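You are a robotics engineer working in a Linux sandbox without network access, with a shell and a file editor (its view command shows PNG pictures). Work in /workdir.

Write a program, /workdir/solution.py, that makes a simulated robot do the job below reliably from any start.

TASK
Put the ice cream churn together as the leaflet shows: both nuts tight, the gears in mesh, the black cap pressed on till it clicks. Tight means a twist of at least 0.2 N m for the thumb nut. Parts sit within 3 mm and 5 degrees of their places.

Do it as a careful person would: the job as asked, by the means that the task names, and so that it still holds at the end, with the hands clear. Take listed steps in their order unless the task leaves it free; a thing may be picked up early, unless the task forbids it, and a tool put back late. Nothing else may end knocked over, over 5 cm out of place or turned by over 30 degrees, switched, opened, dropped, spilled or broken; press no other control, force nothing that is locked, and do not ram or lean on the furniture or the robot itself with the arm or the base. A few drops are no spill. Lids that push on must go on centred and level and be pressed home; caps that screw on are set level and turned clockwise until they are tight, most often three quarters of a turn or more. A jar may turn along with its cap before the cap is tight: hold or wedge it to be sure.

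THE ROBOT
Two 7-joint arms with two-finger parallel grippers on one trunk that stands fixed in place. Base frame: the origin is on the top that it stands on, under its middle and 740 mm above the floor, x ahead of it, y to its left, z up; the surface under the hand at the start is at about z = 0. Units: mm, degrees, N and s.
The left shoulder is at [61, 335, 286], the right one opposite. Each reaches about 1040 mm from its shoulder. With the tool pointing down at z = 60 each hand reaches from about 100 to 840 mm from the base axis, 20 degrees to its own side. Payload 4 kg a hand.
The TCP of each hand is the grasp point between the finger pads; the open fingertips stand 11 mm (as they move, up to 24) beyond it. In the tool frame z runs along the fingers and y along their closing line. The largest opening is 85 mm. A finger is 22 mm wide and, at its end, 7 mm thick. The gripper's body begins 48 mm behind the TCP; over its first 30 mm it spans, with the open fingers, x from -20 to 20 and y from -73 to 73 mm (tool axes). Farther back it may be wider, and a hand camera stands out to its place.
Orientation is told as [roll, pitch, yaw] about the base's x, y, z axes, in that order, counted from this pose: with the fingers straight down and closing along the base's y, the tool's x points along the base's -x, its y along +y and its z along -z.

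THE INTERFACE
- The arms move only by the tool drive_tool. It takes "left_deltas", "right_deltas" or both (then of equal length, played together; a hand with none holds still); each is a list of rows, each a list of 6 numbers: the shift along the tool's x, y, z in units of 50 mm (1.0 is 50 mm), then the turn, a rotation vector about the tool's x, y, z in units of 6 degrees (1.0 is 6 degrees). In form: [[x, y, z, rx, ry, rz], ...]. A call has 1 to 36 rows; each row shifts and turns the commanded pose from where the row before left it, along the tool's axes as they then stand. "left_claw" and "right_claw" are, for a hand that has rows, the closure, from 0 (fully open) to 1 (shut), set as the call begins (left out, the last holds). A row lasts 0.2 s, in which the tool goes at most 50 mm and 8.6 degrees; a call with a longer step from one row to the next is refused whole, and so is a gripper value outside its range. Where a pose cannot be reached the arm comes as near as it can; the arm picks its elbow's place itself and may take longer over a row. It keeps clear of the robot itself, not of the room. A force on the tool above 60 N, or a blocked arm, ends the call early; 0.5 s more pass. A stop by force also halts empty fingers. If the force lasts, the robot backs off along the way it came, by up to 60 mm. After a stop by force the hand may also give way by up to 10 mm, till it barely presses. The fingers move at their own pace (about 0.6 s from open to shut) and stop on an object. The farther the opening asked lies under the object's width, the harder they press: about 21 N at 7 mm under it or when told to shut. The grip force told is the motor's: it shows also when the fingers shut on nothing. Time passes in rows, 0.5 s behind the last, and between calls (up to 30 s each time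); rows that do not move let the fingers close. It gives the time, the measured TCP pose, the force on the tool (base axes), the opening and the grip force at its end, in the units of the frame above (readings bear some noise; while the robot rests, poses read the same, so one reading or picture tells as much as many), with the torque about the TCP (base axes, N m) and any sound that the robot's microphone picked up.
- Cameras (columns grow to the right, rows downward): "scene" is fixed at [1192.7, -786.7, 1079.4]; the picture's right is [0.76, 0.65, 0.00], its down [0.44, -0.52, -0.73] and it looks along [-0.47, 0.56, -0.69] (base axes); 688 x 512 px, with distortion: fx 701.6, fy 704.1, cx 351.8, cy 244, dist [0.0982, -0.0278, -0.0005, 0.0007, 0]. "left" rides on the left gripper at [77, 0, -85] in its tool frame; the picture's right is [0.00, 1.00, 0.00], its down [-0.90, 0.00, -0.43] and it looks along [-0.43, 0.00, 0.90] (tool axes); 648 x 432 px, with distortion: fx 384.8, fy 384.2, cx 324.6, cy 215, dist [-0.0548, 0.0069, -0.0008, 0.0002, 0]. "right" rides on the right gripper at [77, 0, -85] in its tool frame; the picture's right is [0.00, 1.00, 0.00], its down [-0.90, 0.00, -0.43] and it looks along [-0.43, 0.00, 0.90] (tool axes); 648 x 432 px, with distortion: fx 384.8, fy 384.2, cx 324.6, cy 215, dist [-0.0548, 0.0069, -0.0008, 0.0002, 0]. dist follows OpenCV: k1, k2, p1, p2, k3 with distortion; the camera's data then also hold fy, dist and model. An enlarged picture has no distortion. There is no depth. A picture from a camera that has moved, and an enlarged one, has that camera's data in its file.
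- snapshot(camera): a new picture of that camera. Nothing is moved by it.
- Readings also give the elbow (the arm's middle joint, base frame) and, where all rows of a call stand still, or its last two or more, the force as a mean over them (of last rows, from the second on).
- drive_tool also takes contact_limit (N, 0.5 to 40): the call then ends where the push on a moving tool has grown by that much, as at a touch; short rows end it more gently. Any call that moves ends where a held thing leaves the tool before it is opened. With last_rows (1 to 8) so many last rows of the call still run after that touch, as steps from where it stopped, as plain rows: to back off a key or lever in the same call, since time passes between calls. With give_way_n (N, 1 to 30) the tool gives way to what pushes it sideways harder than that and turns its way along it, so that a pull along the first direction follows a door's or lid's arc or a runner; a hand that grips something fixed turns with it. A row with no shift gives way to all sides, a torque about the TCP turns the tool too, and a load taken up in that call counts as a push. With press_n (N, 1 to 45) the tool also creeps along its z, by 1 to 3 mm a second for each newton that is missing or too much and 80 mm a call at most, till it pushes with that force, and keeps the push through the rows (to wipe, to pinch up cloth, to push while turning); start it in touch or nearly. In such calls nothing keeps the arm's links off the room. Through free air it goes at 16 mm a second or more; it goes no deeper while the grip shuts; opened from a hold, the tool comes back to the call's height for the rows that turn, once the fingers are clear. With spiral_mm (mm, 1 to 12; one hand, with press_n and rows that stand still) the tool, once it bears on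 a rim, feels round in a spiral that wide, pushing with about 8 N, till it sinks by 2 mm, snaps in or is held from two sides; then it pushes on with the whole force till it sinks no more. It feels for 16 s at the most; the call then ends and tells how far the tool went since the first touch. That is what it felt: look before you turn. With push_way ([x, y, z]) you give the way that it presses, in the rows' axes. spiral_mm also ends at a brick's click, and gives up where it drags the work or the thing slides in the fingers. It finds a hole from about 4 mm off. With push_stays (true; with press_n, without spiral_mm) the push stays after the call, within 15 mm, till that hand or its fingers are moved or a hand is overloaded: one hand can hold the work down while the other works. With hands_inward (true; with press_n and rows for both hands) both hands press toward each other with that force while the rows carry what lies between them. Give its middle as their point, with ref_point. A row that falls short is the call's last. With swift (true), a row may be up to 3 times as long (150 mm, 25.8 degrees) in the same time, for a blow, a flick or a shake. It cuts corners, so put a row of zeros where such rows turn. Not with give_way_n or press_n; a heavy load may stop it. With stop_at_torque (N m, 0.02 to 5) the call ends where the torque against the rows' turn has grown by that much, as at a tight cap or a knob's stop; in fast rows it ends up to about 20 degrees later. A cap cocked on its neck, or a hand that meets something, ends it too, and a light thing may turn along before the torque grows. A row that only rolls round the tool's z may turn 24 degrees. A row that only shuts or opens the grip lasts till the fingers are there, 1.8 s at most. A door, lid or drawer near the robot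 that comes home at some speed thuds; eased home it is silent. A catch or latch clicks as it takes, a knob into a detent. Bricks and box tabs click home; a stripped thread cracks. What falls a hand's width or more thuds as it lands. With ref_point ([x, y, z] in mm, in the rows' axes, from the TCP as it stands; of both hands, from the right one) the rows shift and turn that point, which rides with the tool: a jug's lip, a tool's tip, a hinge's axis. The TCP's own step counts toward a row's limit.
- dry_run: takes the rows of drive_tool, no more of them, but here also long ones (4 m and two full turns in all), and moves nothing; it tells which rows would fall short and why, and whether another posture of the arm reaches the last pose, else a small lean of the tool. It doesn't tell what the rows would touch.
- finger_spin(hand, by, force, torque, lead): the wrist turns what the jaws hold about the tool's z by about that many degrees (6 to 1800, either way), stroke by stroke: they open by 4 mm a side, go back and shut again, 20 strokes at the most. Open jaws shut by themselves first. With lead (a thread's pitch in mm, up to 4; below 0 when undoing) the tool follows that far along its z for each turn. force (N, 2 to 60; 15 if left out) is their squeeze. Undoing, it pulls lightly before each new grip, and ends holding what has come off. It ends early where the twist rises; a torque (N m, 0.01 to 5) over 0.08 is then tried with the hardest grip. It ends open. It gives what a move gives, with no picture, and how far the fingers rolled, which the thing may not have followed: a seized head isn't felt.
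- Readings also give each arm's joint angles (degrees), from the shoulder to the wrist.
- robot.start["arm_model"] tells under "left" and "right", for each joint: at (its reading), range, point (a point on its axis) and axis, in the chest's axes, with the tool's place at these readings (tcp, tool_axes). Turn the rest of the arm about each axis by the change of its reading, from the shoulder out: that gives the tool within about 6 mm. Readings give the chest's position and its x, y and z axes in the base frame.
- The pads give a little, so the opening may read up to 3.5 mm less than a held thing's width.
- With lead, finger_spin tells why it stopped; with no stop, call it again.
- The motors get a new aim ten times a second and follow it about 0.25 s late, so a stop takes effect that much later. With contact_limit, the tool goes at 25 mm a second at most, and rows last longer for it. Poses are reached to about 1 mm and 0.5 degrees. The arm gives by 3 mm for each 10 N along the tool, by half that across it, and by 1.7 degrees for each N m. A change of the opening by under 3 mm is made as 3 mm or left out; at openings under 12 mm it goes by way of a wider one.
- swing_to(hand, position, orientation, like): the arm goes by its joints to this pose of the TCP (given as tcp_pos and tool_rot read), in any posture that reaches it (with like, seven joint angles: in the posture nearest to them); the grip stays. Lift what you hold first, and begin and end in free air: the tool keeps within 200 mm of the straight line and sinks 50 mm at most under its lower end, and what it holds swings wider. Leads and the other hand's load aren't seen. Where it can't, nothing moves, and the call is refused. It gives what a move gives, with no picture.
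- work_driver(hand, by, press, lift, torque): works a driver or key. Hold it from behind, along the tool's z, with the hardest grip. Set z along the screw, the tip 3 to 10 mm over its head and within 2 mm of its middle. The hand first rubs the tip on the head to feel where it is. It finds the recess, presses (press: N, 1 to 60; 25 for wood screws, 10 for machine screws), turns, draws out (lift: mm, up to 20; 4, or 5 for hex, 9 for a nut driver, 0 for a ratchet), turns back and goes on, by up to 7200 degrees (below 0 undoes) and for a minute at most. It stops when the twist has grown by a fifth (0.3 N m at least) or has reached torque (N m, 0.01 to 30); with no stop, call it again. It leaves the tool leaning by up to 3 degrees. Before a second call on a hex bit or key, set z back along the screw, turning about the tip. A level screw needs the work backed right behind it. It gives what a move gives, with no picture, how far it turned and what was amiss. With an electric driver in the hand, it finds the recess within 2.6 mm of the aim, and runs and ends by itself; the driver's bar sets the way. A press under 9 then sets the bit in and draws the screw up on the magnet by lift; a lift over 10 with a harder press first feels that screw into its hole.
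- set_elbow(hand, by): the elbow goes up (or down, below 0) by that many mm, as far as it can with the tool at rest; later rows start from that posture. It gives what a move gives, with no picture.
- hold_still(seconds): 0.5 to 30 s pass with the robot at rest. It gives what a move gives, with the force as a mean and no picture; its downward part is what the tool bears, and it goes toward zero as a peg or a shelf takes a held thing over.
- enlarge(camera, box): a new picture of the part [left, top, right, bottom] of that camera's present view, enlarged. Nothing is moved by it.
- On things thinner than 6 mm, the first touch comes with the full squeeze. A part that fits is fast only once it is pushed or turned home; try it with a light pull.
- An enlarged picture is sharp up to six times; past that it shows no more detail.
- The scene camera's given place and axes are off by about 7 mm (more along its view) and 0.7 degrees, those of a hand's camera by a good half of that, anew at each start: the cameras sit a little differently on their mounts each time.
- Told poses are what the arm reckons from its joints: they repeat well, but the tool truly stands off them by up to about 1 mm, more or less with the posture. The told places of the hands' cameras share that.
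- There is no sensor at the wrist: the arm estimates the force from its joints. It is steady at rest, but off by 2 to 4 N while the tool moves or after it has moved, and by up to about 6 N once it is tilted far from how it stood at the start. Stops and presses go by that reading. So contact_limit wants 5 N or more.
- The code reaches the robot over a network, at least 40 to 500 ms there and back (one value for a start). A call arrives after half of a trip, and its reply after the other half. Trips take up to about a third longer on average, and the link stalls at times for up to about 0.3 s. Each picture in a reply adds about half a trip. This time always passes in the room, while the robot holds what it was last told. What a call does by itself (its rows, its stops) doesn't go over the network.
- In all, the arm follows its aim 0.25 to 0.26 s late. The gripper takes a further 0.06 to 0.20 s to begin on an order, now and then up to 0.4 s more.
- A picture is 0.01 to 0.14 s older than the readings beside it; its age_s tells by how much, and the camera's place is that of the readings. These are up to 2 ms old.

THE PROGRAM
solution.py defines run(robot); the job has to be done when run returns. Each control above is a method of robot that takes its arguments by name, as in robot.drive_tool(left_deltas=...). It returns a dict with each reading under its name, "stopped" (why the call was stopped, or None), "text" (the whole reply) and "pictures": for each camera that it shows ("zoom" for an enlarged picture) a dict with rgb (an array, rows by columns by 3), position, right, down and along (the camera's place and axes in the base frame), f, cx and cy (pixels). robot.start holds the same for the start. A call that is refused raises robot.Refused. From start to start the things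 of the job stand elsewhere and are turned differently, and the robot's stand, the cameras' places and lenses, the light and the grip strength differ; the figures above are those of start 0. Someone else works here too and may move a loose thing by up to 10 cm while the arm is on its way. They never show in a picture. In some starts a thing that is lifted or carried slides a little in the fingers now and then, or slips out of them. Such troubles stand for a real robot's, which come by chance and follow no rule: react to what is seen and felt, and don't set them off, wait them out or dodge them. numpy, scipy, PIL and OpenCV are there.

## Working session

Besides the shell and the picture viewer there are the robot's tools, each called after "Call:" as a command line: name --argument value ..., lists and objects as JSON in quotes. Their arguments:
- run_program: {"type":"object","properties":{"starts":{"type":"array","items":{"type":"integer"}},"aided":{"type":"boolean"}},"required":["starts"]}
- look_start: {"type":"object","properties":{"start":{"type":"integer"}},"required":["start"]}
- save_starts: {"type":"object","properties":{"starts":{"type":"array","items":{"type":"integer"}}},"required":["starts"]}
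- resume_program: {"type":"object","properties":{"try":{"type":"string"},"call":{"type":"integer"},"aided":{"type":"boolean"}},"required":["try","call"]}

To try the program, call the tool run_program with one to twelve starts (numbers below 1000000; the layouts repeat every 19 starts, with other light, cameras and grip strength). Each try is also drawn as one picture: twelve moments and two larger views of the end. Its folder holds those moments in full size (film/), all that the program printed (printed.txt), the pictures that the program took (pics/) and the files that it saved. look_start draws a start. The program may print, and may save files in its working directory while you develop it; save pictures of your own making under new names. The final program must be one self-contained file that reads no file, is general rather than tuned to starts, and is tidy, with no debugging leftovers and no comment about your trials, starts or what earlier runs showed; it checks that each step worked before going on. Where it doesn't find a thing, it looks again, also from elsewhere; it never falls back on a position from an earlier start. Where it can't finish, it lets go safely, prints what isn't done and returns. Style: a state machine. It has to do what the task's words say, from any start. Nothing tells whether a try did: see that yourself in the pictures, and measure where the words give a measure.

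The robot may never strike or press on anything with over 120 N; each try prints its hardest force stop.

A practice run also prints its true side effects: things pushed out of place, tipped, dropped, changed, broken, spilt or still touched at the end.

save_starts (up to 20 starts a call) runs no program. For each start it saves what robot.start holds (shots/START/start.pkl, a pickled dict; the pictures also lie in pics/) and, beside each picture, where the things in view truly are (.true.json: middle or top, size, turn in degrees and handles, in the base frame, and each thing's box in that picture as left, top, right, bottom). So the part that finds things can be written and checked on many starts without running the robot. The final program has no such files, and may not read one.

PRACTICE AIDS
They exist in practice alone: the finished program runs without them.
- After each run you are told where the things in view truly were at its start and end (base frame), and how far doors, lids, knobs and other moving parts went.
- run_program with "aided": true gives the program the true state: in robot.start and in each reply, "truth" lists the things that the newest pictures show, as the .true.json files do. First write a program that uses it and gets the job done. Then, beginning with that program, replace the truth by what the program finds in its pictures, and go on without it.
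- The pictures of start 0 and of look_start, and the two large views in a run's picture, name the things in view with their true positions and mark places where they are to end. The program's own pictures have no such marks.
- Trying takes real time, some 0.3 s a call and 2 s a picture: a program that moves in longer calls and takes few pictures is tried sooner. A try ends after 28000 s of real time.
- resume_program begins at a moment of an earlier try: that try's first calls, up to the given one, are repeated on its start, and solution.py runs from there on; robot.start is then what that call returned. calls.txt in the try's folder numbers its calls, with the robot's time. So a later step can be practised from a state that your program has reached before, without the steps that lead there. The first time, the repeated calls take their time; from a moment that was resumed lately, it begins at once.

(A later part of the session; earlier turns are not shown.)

Call:
run_program --starts '[17,4,0,1,2,8,9,13,14,15,7,11]'

```text
start 17: the program ran to its end; ended at 1022 s after 309 calls; force stops 0; side effects: none; picture: runs/009_start17/film.png
truly, at the start (base frame, mm): steel canister middle [552.0, -369.0, 69.0], turned 174.0 degrees; freezer block middle [662.0, -180.0, 64.0], turned 75.0 degrees; freezer block middle [655.0, -243.0, 64.0], turned 90.0 degrees; freezer block middle [454.0, -142.0, 64.0], turned -95.0 degrees; freezer block middle [515.0, -233.0, 64.0], turned -90.0 degrees; churn paddle middle [495.0, 260.0, 94.0], turned 90.0 degrees; white canister lid middle [678.0, -338.0, 25.0], turned -149.0 degrees; red bridge middle [580.0, 171.0, 36.0], turned 0.0 degrees; small gear middle [431.0, 227.0, 22.0], turned -148.0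 degrees; crank gear middle [495.0, 370.0, 31.0], turned -79.0 degrees; thumb nut middle [722.0, 165.0, 19.0], turned -133.0 degrees; thumb nut middle [528.0, 249.0, 19.0], turned 84.0 degrees; pin cap middle [437.0, 291.0, 20.0], turned 67.0 degrees; churn pail middle [550.0, -5.0, 95.0], turned 90.0 degrees; ice cream churn leaflet middle [250.0, 16.0, 133.0], turned 78.0 degrees; ice cream churn board middle [580.0, -5.0, 17.0], turned 90.0 degrees
truly, at the end (base frame, mm): steel canister middle [549.0, -4.0, 79.0], turned -158.0 degrees; freezer block middle [662.0, -180.0, 64.0], turned 75.0 degrees; freezer block middle [655.0, -243.0, 64.0], turned 90.0 degrees; freezer block middle [455.0, -142.0, 64.0], turned -95.0 degrees; freezer block middle [515.0, -233.0, 64.0], turned -90.0 degrees; white canister lid middle [550.0, -5.0, 143.0], turned -121.0 degrees; red bridge middle [530.0, -4.0, 176.0], turned 89.0 degrees; small gear middle [550.0, -4.0, 181.0], turned -120.0 degrees; crank gear middle [508.0, -4.0, 191.0], turned -126.0 degrees; thumb nut middle [549.0, -93.0, 178.0], turned 166.0 degrees; thumb nut middle [551.0, 83.0, 178.0], turned 68.0 degrees; pin cap middle [508.0, -4.0, 190.0], turned -33.0 degrees; yellow t-shirt middle [272.0, -609.0, 33.0], its own corners (two of the hem, then the upper outer ends) [[287.0, -565.0, 1.0], [291.0, -620.0, 1.0], [291.0, -708.0, 1.0], [220.0, -564.0, 1.0]], the middle of its top edge [270.0, -639.0, 57.0], 19% lying open
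The churn is put together.

start 4: the program ran to its end; ended at 901 s after 319 calls; force stops 0; side effects: none; picture: runs/009_start4/film.png
truly, at the start (base frame, mm): steel canister middle [499.0, -451.0, 69.0], turned -73.0 degrees; freezer block middle [655.0, -205.0, 64.0], turned -90.0 degrees; freezer block middle [655.0, -293.0, 64.0], turned 90.0 degrees; freezer block middle [515.0, -215.0, 64.0], turned 90.0 degrees; freezer block middle [442.0, -314.0, 64.0], turned 101.0 degrees; churn paddle middle [495.0, 210.0, 94.0], turned 90.0 degrees; white canister lid middle [659.0, -450.0, 25.0], turned -41.0 degrees; red bridge middle [580.0, 121.0, 36.0], turned 0.0 degrees; small gear middle [664.0, 314.0, 22.0], turned -41.0 degrees; crank gear middle [710.0, -21.0, 31.0], turned 40.0 degrees; thumb nut middle [762.0, 217.0, 8.0], turned -112.0 degrees; thumb nut middle [725.0, 119.0, 19.0], turned 157.0 degrees; pin cap middle [456.0, 331.0, 20.0], turned -139.0 degrees; churn pail middle [550.0, -55.0, 95.0], turned 90.0 degrees; ice cream churn leaflet middle [257.0, -40.0, 133.0], turned 80.0 degrees; ice cream churn board middle [580.0, -55.0, 17.0], turned 90.0 degrees
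truly, at the end (base frame, mm): steel canister middle [549.0, -53.0, 79.0], turned -45.0 degrees; freezer block middle [655.0, -205.0, 64.0], turned -90.0 degrees; freezer block middle [655.0, -293.0, 64.0], turned 90.0 degrees; freezer block middle [515.0, -215.0, 64.0], turned 90.0 degrees; freezer block middle [442.0, -314.0, 64.0], turned 100.0 degrees; churn paddle middle [549.0, -53.0, 108.0], turned 74.0 degrees; white canister lid middle [548.0, -53.0, 143.0], turned 7.0 degrees; red bridge middle [528.0, -53.0, 176.0], turned 90.0 degrees; small gear middle [664.0, 314.0, 22.0], turned -41.0 degrees; crank gear middle [710.0, -21.0, 31.0], turned 40.0 degrees; thumb nut middle [580.0, 265.0, 19.0], turned 0.0 degrees; thumb nut middle [550.0, 34.0, 178.0], turned 143.0 degrees; pin cap middle [456.0, 331.0, 20.0], turned -139.0 degrees; yellow t-shirt middle [272.0, -659.0, 33.0], its own corners (two of the hem, then the upper outer ends) [[287.0, -615.0, 1.0], [291.0, -670.0, 1.0], [291.0, -758.0, 1.0], [220.0, -614.0, 1.0]], the middle of its top edge [270.0, -689.0, 57.0], 19% lying open
choose: no hand can take the thumb nut
choose: no hand can take the thumb nut
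choose: no hand can take the thumb nut
Not done: thumb nut, small gear, crank gear, black cap

start 0: the program ran to its end; ended at 941 s after 273 calls; force stops 0; side effects: none; picture: runs/009_start0/film.png
truly, at the start (base frame, mm): steel canister middle [448.0, -375.0, 65.0], turned -102.0 degrees; freezer block middle [605.0, -105.0, 64.0], turned -90.0 degrees; freezer block middle [605.0, -193.0, 64.0], turned 90.0 degrees; freezer block middle [465.0, -115.0, 64.0], turned 90.0 degrees; freezer block middle [465.0, -183.0, 64.0], turned -90.0 degrees; churn paddle middle [445.0, 310.0, 94.0], turned 90.0 degrees; white canister lid middle [559.0, -295.0, 25.0], turned -84.0 degrees; red bridge middle [530.0, 221.0, 36.0], turned 0.0 degrees; small gear middle [673.0, 455.0, 17.0], turned 172.0 degrees; crank gear middle [695.0, 102.0, 28.0], turned -95.0 degrees; thumb nut middle [662.0, 214.0, 19.0], turned -30.0 degrees; thumb nut middle [497.0, 334.0, 19.0], turned -36.0 degrees; pin cap middle [397.0, 360.0, 20.0], turned 130.0 degrees; churn pail middle [500.0, 45.0, 95.0], turned 90.0 degrees; ice cream churn leaflet middle [236.0, 71.0, 133.0], turned 86.0 degrees; ice cream churn board middle [530.0, 45.0, 17.0], turned 90.0 degrees
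truly, at the end (base frame, mm): steel canister middle [500.0, 45.0, 79.0], turned -31.0 degrees; freezer block middle [605.0, -105.0, 64.0], turned -90.0 degrees; freezer block middle [605.0, -193.0, 64.0], turned 90.0 degrees; freezer block middle [465.0, -115.0, 64.0], turned 90.0 degrees; freezer block middle [465.0, -183.0, 64.0], turned -90.0 degrees; churn paddle middle [501.0, 45.0, 108.0], turned 59.0 degrees; white canister lid middle [500.0, 45.0, 143.0], turned -52.0 degrees; red bridge middle [479.0, 46.0, 176.0], turned 89.0 degrees; small gear middle [501.0, 45.0, 181.0], turned 62.0 degrees; crank gear middle [457.0, 46.0, 191.0], turned -70.0 degrees; thumb nut middle [501.0, 133.0, 178.0], turned -68.0 degrees; thumb nut middle [499.0, -43.0, 178.0], turned -96.0 degrees; pin cap middle [457.0, 46.0, 190.0], turned 70.0 degrees; yellow t-shirt middle [222.0, -559.0, 33.0], its own corners (two of the hem, then the upper outer ends) [[237.0, -515.0, 1.0], [241.0, -570.0, 1.0], [241.0, -658.0, 1.0], [170.0, -514.0, 1.0]], the middle of its top edge [220.0, -589.0, 57.0], 19% lying open
The churn is put together.

start 1: the program ran to its end; ended at 379 s after 168 calls; force stops 0; side effects: none; picture: runs/009_start1/film.png
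truly, at the start (base frame, mm): steel canister middle [538.0, -373.0, 66.0], turned 58.0 degrees; freezer block middle [655.0, -105.0, 64.0], turned -90.0 degrees; freezer block middle [655.0, -193.0, 64.0], turned 90.0 degrees; freezer block middle [515.0, -115.0, 64.0], turned 90.0 degrees; freezer block middle [490.0, -227.0, 64.0], turned 175.0 degrees; churn paddle middle [495.0, 310.0, 94.0], turned 90.0 degrees; white canister lid middle [683.0, -298.0, 25.0], turned -141.0 degrees; red bridge middle [580.0, 221.0, 36.0], turned 0.0 degrees; small gear middle [717.0, 296.0, 22.0], turned -90.0 degrees; crank gear middle [556.0, 348.0, 31.0], turned 95.0 degrees; thumb nut middle [739.0, 404.0, 10.0], turned -154.0 degrees; thumb nut middle [641.0, 459.0, 12.0], turned 4.0 degrees; pin cap middle [439.0, 307.0, 20.0], turned 118.0 degrees; ice cream churn leaflet middle [279.0, 16.0, 133.0], turned 83.0 degrees; churn pail middle [550.0, 45.0, 95.0], turned 90.0 degrees; ice cream churn board middle [580.0, 45.0, 17.0], turned 90.0 degrees
truly, at the end (base frame, mm): steel canister middle [550.0, 45.0, 79.0], turned 113.0 degrees; freezer block middle [655.0, -105.0, 64.0], turned -90.0 degrees; freezer block middle [655.0, -193.0, 64.0], turned 90.0 degrees; freezer block middle [515.0, -115.0, 64.0], turned 90.0 degrees; freezer block middle [490.0, -227.0, 64.0], turned 175.0 degrees; churn paddle middle [551.0, 44.0, 108.0], turned 60.0 degrees; white canister lid middle [550.0, 44.0, 143.0], turned -112.0 degrees; red bridge middle [580.0, 221.0, 36.0], turned 0.0 degrees; small gear middle [717.0, 296.0, 22.0], turned -90.0 degrees; crank gear middle [556.0, 348.0, 31.0], turned 95.0 degrees; thumb nut middle [739.0, 404.0, 10.0], turned -154.0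 degrees; thumb nut middle [641.0, 459.0, 12.0], turned 4.0 degrees; pin cap middle [439.0, 307.0, 20.0], turned 118.0 degrees; churn pail middle [550.0, 45.0, 95.0], turned 90.0 degrees; ice cream churn leaflet middle [279.0, 16.0, 133.0], turned 83.0 degrees; ice cream churn board middle [580.0, 45.0, 17.0], turned 90.0 degrees
grasp: the fingers didn't close on the lid as they should
verify: the lid isn't home
verify: the lid isn't home
Not done: lid, bridge, thumb nut, thumb nut, small gear, crank gear, black cap

start 2: the program ran to its end; ended at 954 s after 322 calls; force stops 0; side effects: none; picture: runs/009_start2/film.png
truly, at the start (base frame, mm): steel canister middle [480.0, -292.0, 69.0], turned -15.0 degrees; freezer block middle [655.0, -105.0, 64.0], turned -90.0 degrees; freezer block middle [676.0, -214.0, 64.0], turned -106.0 degrees; freezer block middle [515.0, -115.0, 64.0], turned 90.0 degrees; freezer block middle [515.0, -183.0, 64.0], turned -90.0 degrees; churn paddle middle [495.0, 310.0, 94.0], turned 90.0 degrees; white canister lid middle [705.0, -322.0, 25.0], turned -86.0 degrees; red bridge middle [580.0, 221.0, 36.0], turned 0.0 degrees; small gear middle [760.0, 206.0, 12.0], turned -125.0 degrees; crank gear middle [727.0, 428.0, 31.0], turned 165.0 degrees; thumb nut middle [672.0, 61.0, 19.0], turned 136.0 degrees; thumb nut middle [722.0, 352.0, 19.0], turned -98.0 degrees; pin cap middle [550.0, 278.0, 20.0], turned 100.0 degrees; ice cream churn leaflet middle [301.0, -61.0, 133.0], turned 86.0 degrees; churn pail middle [550.0, 45.0, 95.0], turned 90.0 degrees; ice cream churn board middle [580.0, 45.0, 17.0], turned 90.0 degrees
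truly, at the end (base frame, mm): steel canister middle [550.0, 44.0, 79.0], turned 7.0 degrees; freezer block middle [655.0, -105.0, 64.0], turned -90.0 degrees; freezer block middle [676.0, -214.0, 64.0], turned -106.0 degrees; freezer block middle [515.0, -115.0, 64.0], turned 90.0 degrees; freezer block middle [515.0, -183.0, 64.0], turned -90.0 degrees; white canister lid middle [550.0, 44.0, 143.0], turned -60.0 degrees; red bridge middle [529.0, 46.0, 175.0], turned 89.0 degrees; small gear middle [550.0, 45.0, 183.0], turned 56.0 degrees; crank gear middle [506.0, 46.0, 188.0], turned 126.0 degrees; thumb nut middle [551.0, 132.0, 181.0], turned 146.0 degrees; thumb nut middle [549.0, -44.0, 180.0], turned -142.0 degrees; pin cap middle [506.0, 46.0, 187.0], turned 35.0 degrees; yellow t-shirt middle [272.0, -559.0, 33.0], its own corners (two of the hem, then the upper outer ends) [[287.0, -515.0, 1.0], [291.0, -570.0, 1.0], [291.0, -658.0, 1.0], [220.0, -514.0, 1.0]], the middle of its top edge [270.0, -589.0, 57.0], 19% lying open
grasp: the fingers didn't close on the thumb nut as they should
The churn is put together.

start 8: the program ran to its end; ended at 683 s after 260 calls; force stops 0; side effects: none; picture: runs/009_start8/film.png
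truly, at the start (base frame, mm): steel canister middle [528.0, -348.0, 69.0], turned 161.0 degrees; freezer block middle [655.0, -105.0, 64.0], turned -90.0 degrees; freezer block middle [638.0, -192.0, 64.0], turned -159.0 degrees; freezer block middle [515.0, -115.0, 64.0], turned 90.0 degrees; freezer block middle [513.0, -196.0, 64.0], turned -90.0 degrees; churn paddle middle [495.0, 310.0, 94.0], turned 90.0 degrees; white canister lid middle [671.0, -338.0, 25.0], turned 78.0 degrees; red bridge middle [580.0, 221.0, 36.0], turned 0.0 degrees; small gear middle [729.0, 207.0, 22.0], turned -32.0 degrees; crank gear middle [695.0, 325.0, 31.0], turned 145.0 degrees; thumb nut middle [703.0, 419.0, 19.0], turned 96.0 degrees; thumb nut middle [547.0, 359.0, 19.0], turned 63.0 degrees; pin cap middle [479.0, 468.0, 9.0], turned -44.0 degrees; ice cream churn leaflet middle [259.0, -43.0, 133.0], turned 96.0 degrees; churn pail middle [550.0, 45.0, 95.0], turned 90.0 degrees; ice cream churn board middle [580.0, 45.0, 17.0], turned 90.0 degrees
truly, at the end (base frame, mm): steel canister middle [549.0, 55.0, 79.0], turned -172.0 degrees; freezer block middle [655.0, -105.0, 64.0], turned -90.0 degrees; freezer block middle [638.0, -192.0, 64.0], turned -159.0 degrees; freezer block middle [515.0, -115.0, 64.0], turned 90.0 degrees; freezer block middle [513.0, -196.0, 64.0], turned -90.0 degrees; churn paddle middle [549.0, 55.0, 108.0], turned 62.0 degrees; white canister lid middle [549.0, 54.0, 143.0], turned 108.0 degrees; red bridge middle [528.0, 54.0, 176.0], turned 91.0 degrees; small gear middle [729.0, 207.0, 22.0], turned -32.0 degrees; crank gear middle [695.0, 325.0, 31.0], turned 145.0 degrees; thumb nut middle [703.0, 419.0, 19.0], turned 96.0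 degrees; thumb nut middle [548.0, 142.0, 182.0], turned 46.0 degrees; pin cap middle [479.0, 468.0, 9.0], turned -44.0 degrees; churn pail middle [549.0, 54.0, 95.0], turned 91.0 degrees; ice cream churn board middle [580.0, 45.0, 17.0], turned 90.0 degrees; ice cream churn leaflet middle [259.0, -43.0, 133.0], turned 96.0 degrees
verify: the thumb nut isn't home
grasp: the thumb nut slipped out of the fingers
survey: not every part could be found
Not done: thumb nut, thumb nut, small gear, crank gear, black cap

start 9: the program ran to its end; ended at 669 s after 235 calls; force stops 0; side effects: none; picture: runs/009_start9/film.png
truly, at the start (base frame, mm): steel canister middle [215.0, -211.0, 69.0], turned -48.0 degrees; freezer block middle [495.0, -148.0, 64.0], turned -135.0 degrees; freezer block middle [433.0, -211.0, 64.0], turned 45.0 degrees; freezer block middle [389.0, -57.0, 64.0], turned 45.0 degrees; freezer block middle [321.0, -88.0, 64.0], turned 36.0 degrees; churn paddle middle [675.0, 258.0, 94.0], turned 45.0 degrees; white canister lid middle [357.0, -320.0, 25.0], turned -108.0 degrees; red bridge middle [672.0, 135.0, 36.0], turned -45.0 degrees; small gear middle [498.0, 170.0, 22.0], turned 168.0 degrees; crank gear middle [817.0, 250.0, 31.0], turned 14.0 degrees; thumb nut middle [592.0, 253.0, 19.0], turned -31.0 degrees; thumb nut middle [712.0, 398.0, 12.0], turned 37.0 degrees; pin cap middle [698.0, 236.0, 20.0], turned -159.0 degrees; ice cream churn leaflet middle [379.0, 255.0, 133.0], turned 48.0 degrees; churn pail middle [527.0, 32.0, 95.0], turned 45.0 degrees; ice cream churn board middle [548.0, 11.0, 17.0], turned 45.0 degrees
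truly, at the end (base frame, mm): steel canister middle [525.0, 32.0, 79.0], turned -12.0 degrees; freezer block middle [495.0, -148.0, 64.0], turned -135.0 degrees; freezer block middle [433.0, -211.0, 64.0], turned 45.0 degrees; freezer block middle [389.0, -57.0, 64.0], turned 45.0 degrees; freezer block middle [321.0, -88.0, 64.0], turned 36.0 degrees; churn paddle middle [525.0, 31.0, 108.0], turned 52.0 degrees; white canister lid middle [526.0, 31.0, 143.0], turned -59.0 degrees; red bridge middle [508.0, 41.0, 171.0], turned 60.0 degrees; small gear middle [498.0, 170.0, 22.0], turned 168.0 degrees; crank gear middle [817.0, 250.0, 31.0], turned 14.0 degrees; thumb nut middle [583.0, 101.0, 180.0], turned -48.0 degrees; thumb nut middle [712.0, 398.0, 12.0], turned 36.0 degrees; pin cap middle [698.0, 236.0, 20.0], turned -159.0 degrees; ice cream churn leaflet middle [379.0, 255.0, 133.0], turned 48.0 degrees; churn pail middle [524.0, 32.0, 95.0], turned 43.0 degrees; ice cream churn board middle [548.0, 11.0, 17.0], turned 45.0 degrees
verify: the thumb nut isn't home
survey: not every part could be found
Not done: thumb nut, thumb nut, small gear, crank gear, black cap

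start 13: the program ran to its end; ended at 1083 s after 333 calls; force stops 0; side effects: none; picture: runs/009_start13/film.png
truly, at the start (base frame, mm): steel canister middle [245.0, -241.0, 69.0], turned -106.0 degrees; freezer block middle [492.0, -178.0, 64.0], turned -118.0 degrees; freezer block middle [433.0, -211.0, 64.0], turned 45.0 degrees; freezer block middle [374.0, -47.0, 64.0], turned -137.0 degrees; freezer block middle [341.0, -104.0, 64.0], turned -135.0 degrees; churn paddle middle [675.0, 258.0, 94.0], turned 45.0 degrees; white canister lid middle [374.0, -334.0, 25.0], turned 113.0 degrees; red bridge middle [672.0, 135.0, 36.0], turned -45.0 degrees; small gear middle [817.0, 89.0, 22.0], turned 78.0 degrees; crank gear middle [901.0, 162.0, 31.0], turned 106.0 degrees; thumb nut middle [704.0, 393.0, 10.0], turned -61.0 degrees; thumb nut middle [760.0, 315.0, 19.0], turned 132.0 degrees; pin cap middle [665.0, 293.0, 20.0], turned 132.0 degrees; ice cream churn leaflet middle [396.0, 293.0, 133.0], turned 49.0 degrees; churn pail middle [527.0, 32.0, 95.0], turned 45.0 degrees; ice cream churn board middle [548.0, 11.0, 17.0], turned 45.0 degrees
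truly, at the end (base frame, mm): freezer block middle [492.0, -178.0, 64.0], turned -118.0 degrees; freezer block middle [433.0, -211.0, 64.0], turned 45.0 degrees; freezer block middle [374.0, -47.0, 64.0], turned -137.0 degrees; freezer block middle [341.0, -104.0, 64.0], turned -135.0 degrees; white canister lid middle [526.0, 33.0, 143.0], turned 143.0 degrees; red bridge middle [512.0, 48.0, 176.0], turned 45.0 degrees; small gear middle [527.0, 32.0, 181.0], turned 107.0 degrees; crank gear middle [497.0, 63.0, 191.0], turned 30.0 degrees; thumb nut middle [465.0, -30.0, 178.0], turned 94.0 degrees; pin cap middle [497.0, 63.0, 190.0], turned 56.0 degrees; ice cream churn leaflet middle [396.0, 293.0, 133.0], turned 49.0 degrees
verify: the thumb nut isn't home
The churn is put together.

start 14: the program ran to its end; ended at 647 s after 235 calls; force stops 0; side effects: ices nut1 is still touched; picture: runs/009_start14/film.png
truly, at the start (base frame, mm): steel canister middle [686.0, -219.0, 69.0], turned 135.0 degrees; freezer block middle [643.0, 0.0, 64.0], turned -45.0 degrees; freezer block middle [665.0, -60.0, 64.0], turned -48.0 degrees; freezer block middle [504.0, -125.0, 64.0], turned 149.0 degrees; freezer block middle [557.0, -170.0, 64.0], turned -39.0 degrees; churn paddle middle [237.0, 180.0, 94.0], turned 135.0 degrees; white canister lid middle [780.0, -164.0, 25.0], turned 49.0 degrees; red bridge middle [360.0, 177.0, 36.0], turned 45.0 degrees; small gear middle [308.0, 327.0, 22.0], turned -43.0 degrees; crank gear middle [305.0, 244.0, 31.0], turned -139.0 degrees; thumb nut middle [282.0, 399.0, 19.0], turned -42.0 degrees; thumb nut middle [239.0, 105.0, 19.0], turned 160.0 degrees; pin cap middle [192.0,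 145.0, 20.0], turned -93.0 degrees; churn pail middle [463.0, 32.0, 95.0], turned 135.0 degrees; ice cream churn leaflet middle [251.0, -154.0, 133.0], turned 144.0 degrees; ice cream churn board middle [484.0, 53.0, 17.0], turned 135.0 degrees
truly, at the end (base frame, mm): steel canister middle [462.0, 35.0, 79.0], turned 165.0 degrees; freezer block middle [643.0, 0.0, 64.0], turned -45.0 degrees; freezer block middle [665.0, -60.0, 64.0], turned -48.0 degrees; freezer block middle [504.0, -125.0, 64.0], turned 149.0 degrees; freezer block middle [557.0, -170.0, 64.0], turned -39.0 degrees; churn paddle middle [462.0, 35.0, 108.0], turned 130.0 degrees; white canister lid middle [461.0, 34.0, 143.0], turned 96.0 degrees; red bridge middle [447.0, 21.0, 176.0], turned 133.0 degrees; small gear middle [308.0, 327.0, 22.0], turned -43.0 degrees; crank gear middle [305.0, 244.0, 31.0], turned -139.0 degrees; thumb nut middle [282.0, 400.0, 19.0], turned -42.0 degrees; thumb nut middle [420.0, 100.0, 215.0], turned -108.0 degrees; pin cap middle [192.0, 145.0, 20.0], turned -93.0 degrees; churn pail middle [462.0, 34.0, 95.0], turned 133.0 degrees; ice cream churn board middle [484.0, 53.0, 17.0], turned 135.0 degrees; ice cream churn leaflet middle [251.0, -154.0, 133.0], turned 144.0 degrees
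verify: the thumb nut isn't home
carry: no clear way for the right arm
carry: no clear way for the right arm
carry: no clear way for the right arm
carry: no clear way for the right arm
Not done: thumb nut, thumb nut, small gear, crank gear, black cap

start 15: the program ran to its end; ended at 15 s after 7 calls; force stops 0; side effects: none; picture: runs/009_start15/film.png
truly, at the start (base frame, mm): steel canister middle [231.0, -209.0, 69.0], turned 164.0 degrees; freezer block middle [495.0, -148.0, 64.0], turned -135.0 degrees; freezer block middle [433.0, -211.0, 64.0], turned 45.0 degrees; freezer block middle [389.0, -57.0, 64.0], turned 45.0 degrees; freezer block middle [273.0, -94.0, 64.0], turned 18.0 degrees; churn paddle middle [675.0, 258.0, 94.0], turned 45.0 degrees; white canister lid middle [349.0, -368.0, 21.0], turned 63.0 degrees; red bridge middle [672.0, 135.0, 36.0], turned -45.0 degrees; small gear middle [832.0, 337.0, 12.0], turned -49.0 degrees; crank gear middle [716.0, 207.0, 31.0], turned 134.0 degrees; thumb nut middle [712.0, -6.0, 19.0], turned -26.0 degrees; thumb nut middle [606.0, 258.0, 19.0], turned -148.0 degrees; pin cap middle [716.0, 367.0, 20.0], turned -132.0 degrees; churn pail middle [527.0, 32.0, 95.0], turned 45.0 degrees; ice cream churn board middle [548.0, 11.0, 17.0], turned 45.0 degrees
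truly, at the end (base frame, mm): steel canister middle [231.0, -209.0, 69.0], turned 164.0 degrees; freezer block middle [495.0, -148.0, 64.0], turned -135.0 degrees; freezer block middle [433.0, -211.0, 64.0], turned 45.0 degrees; freezer block middle [389.0, -57.0, 64.0], turned 45.0 degrees; freezer block middle [273.0, -94.0, 64.0], turned 18.0 degrees; churn paddle middle [675.0, 258.0, 94.0], turned 45.0 degrees; white canister lid middle [349.0, -368.0, 21.0], turned 63.0 degrees; red bridge middle [672.0, 135.0, 36.0], turned -45.0 degrees; small gear middle [832.0, 337.0, 12.0], turned -49.0 degrees; crank gear middle [716.0, 207.0, 31.0], turned 134.0 degrees; thumb nut middle [712.0, -6.0, 19.0], turned -26.0 degrees; thumb nut middle [606.0, 258.0, 19.0], turned -148.0 degrees; pin cap middle [716.0, 367.0, 20.0], turned -132.0 degrees
survey: no clear way for the left arm
survey: no clear way for the left arm
survey: no clear way for the left arm
Not done: canister, freezer block, freezer block, freezer block, freezer block, paddle, lid, bridge, thumb nut, thumb nut, small gear, crank gear, black cap

start 7: the program ran to its end; ended at 355 s after 149 calls; force stops 0; side effects: none; picture: runs/009_start7/film.png
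truly, at the start (base frame, mm): steel canister middle [478.0, -265.0, 69.0], turned -144.0 degrees; freezer block middle [685.0, -36.0, 64.0], turned 155.0 degrees; freezer block middle [655.0, -143.0, 64.0], turned 90.0 degrees; freezer block middle [500.0, -51.0, 64.0], turned -95.0 degrees; freezer block middle [444.0, -162.0, 64.0], turned -80.0 degrees; churn paddle middle [495.0, 360.0, 94.0], turned 90.0 degrees; white canister lid middle [721.0, -295.0, 21.0], turned 28.0 degrees; red bridge middle [580.0, 271.0, 36.0], turned 0.0 degrees; small gear middle [724.0, 353.0, 22.0], turned -176.0 degrees; crank gear middle [435.0, 440.0, 31.0], turned -84.0 degrees; thumb nut middle [677.0, 162.0, 19.0], turned 91.0 degrees; thumb nut middle [585.0, 342.0, 19.0], turned -44.0 degrees; pin cap middle [708.0, 266.0, 20.0], turned 22.0 degrees; churn pail middle [550.0, 95.0, 95.0], turned 90.0 degrees; ice cream churn board middle [580.0, 95.0, 17.0], turned 90.0 degrees; ice cream churn leaflet middle [247.0, 89.0, 133.0], turned 86.0 degrees
truly, at the end (base frame, mm): steel canister middle [550.0, 96.0, 79.0], turned -127.0 degrees; freezer block middle [685.0, -36.0, 64.0], turned 155.0 degrees; freezer block middle [655.0, -143.0, 64.0], turned 90.0 degrees; freezer block middle [500.0, -51.0, 64.0], turned -95.0 degrees; freezer block middle [444.0, -162.0, 64.0], turned -80.0 degrees; churn paddle middle [550.0, 96.0, 108.0], turned 60.0 degrees; white canister lid middle [551.0, 96.0, 143.0], turned 67.0 degrees; red bridge middle [579.0, 271.0, 36.0], turned 0.0 degrees; small gear middle [724.0, 353.0, 22.0], turned -176.0 degrees; crank gear middle [435.0, 440.0, 31.0], turned -84.0 degrees; thumb nut middle [677.0, 162.0, 19.0], turned 91.0 degrees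; thumb nut middle [585.0, 342.0, 19.0], turned -44.0 degrees; pin cap middle [708.0, 266.0, 20.0], turned 22.0 degrees; churn pail middle [550.0, 95.0, 95.0], turned 90.0 degrees; ice cream churn board middle [580.0, 95.0, 17.0], turned 90.0 degrees; yellow t-shirt middle [272.0, -509.0, 33.0], its own corners (two of the hem, then the upper outer ends) [[287.0, -465.0, 1.0], [291.0, -520.0, 1.0], [291.0, -608.0, 1.0], [220.0, -464.0, 1.0]], the middle of its top edge [270.0, -539.0, 57.0], 19% lying open
carry: the left arm was stopped: stopped in row 5 (left hand): the held thing left the tool; the commanded pose is now the measured one
carry: the bridge slipped out of the fingers
carry: the bridge slipped out of the fingers
Not done: bridge, thumb nut, thumb nut, small gear, crank gear, black cap

start 11: the program ran to its end; ended at 314 s after 128 calls; force stops 0; side effects: ices paddle is still touched; picture: runs/009_start11/film.png
truly, at the start (base frame, mm): steel canister middle [510.0, -420.0, 69.0], turned 1.0 degrees; freezer block middle [605.0, -205.0, 64.0], turned -90.0 degrees; freezer block middle [605.0, -293.0, 64.0], turned 90.0 degrees; freezer block middle [465.0, -215.0, 64.0], turned 90.0 degrees; freezer block middle [398.0, -329.0, 64.0], turned -45.0 degrees; churn paddle middle [445.0, 210.0, 94.0], turned 90.0 degrees; white canister lid middle [646.0, -402.0, 25.0], turned 63.0 degrees; red bridge middle [530.0, 121.0, 36.0], turned 0.0 degrees; small gear middle [665.0, 292.0, 22.0], turned 82.0 degrees; crank gear middle [430.0, 308.0, 31.0], turned 116.0 degrees; thumb nut middle [641.0, 20.0, 19.0], turned -112.0 degrees; thumb nut middle [481.0, 218.0, 19.0], turned -9.0 degrees; pin cap middle [387.0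, 107.0, 20.0], turned 126.0 degrees; churn pail middle [500.0, -55.0, 95.0], turned 90.0 degrees; ice cream churn leaflet middle [217.0, -25.0, 133.0], turned 91.0 degrees; ice cream churn board middle [530.0, -55.0, 17.0], turned 90.0 degrees
truly, at the end (base frame, mm): steel canister middle [499.0, -55.0, 79.0], turned 45.0 degrees; freezer block middle [605.0, -205.0, 64.0], turned -90.0 degrees; freezer block middle [605.0, -293.0, 64.0], turned 90.0 degrees; freezer block middle [465.0, -215.0, 64.0], turned 90.0 degrees; freezer block middle [398.0, -329.0, 64.0], turned -45.0 degrees; churn paddle middle [498.0, -57.0, 228.0], turned 60.0 degrees; white canister lid middle [646.0, -402.0, 25.0], turned 63.0 degrees; red bridge middle [530.0, 121.0, 36.0], turned 0.0 degrees; small gear middle [665.0, 292.0, 22.0], turned 82.0 degrees; crank gear middle [430.0, 308.0, 31.0], turned 116.0 degrees; thumb nut middle [641.0, 20.0, 19.0], turned -112.0 degrees; thumb nut middle [481.0, 218.0, 19.0], turned -9.0 degrees; pin cap middle [387.0, 107.0, 20.0], turned 126.0 degrees; churn pail middle [500.0, -55.0, 95.0], turned 90.0 degrees; ice cream churn board middle [530.0, -55.0, 17.0], turned 90.0 degrees; ice cream churn leaflet middle [217.0, -25.0, 133.0], turned 91.0 degrees
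verify: the paddle isn't home
insert: the paddle stays 5 mm above its seat
carry: no clear way for the left arm
carry: no clear way for the left arm
carry: no clear way for the left arm
Not done: paddle, lid, bridge, thumb nut, thumb nut, small gear, crank gear, black cap
```

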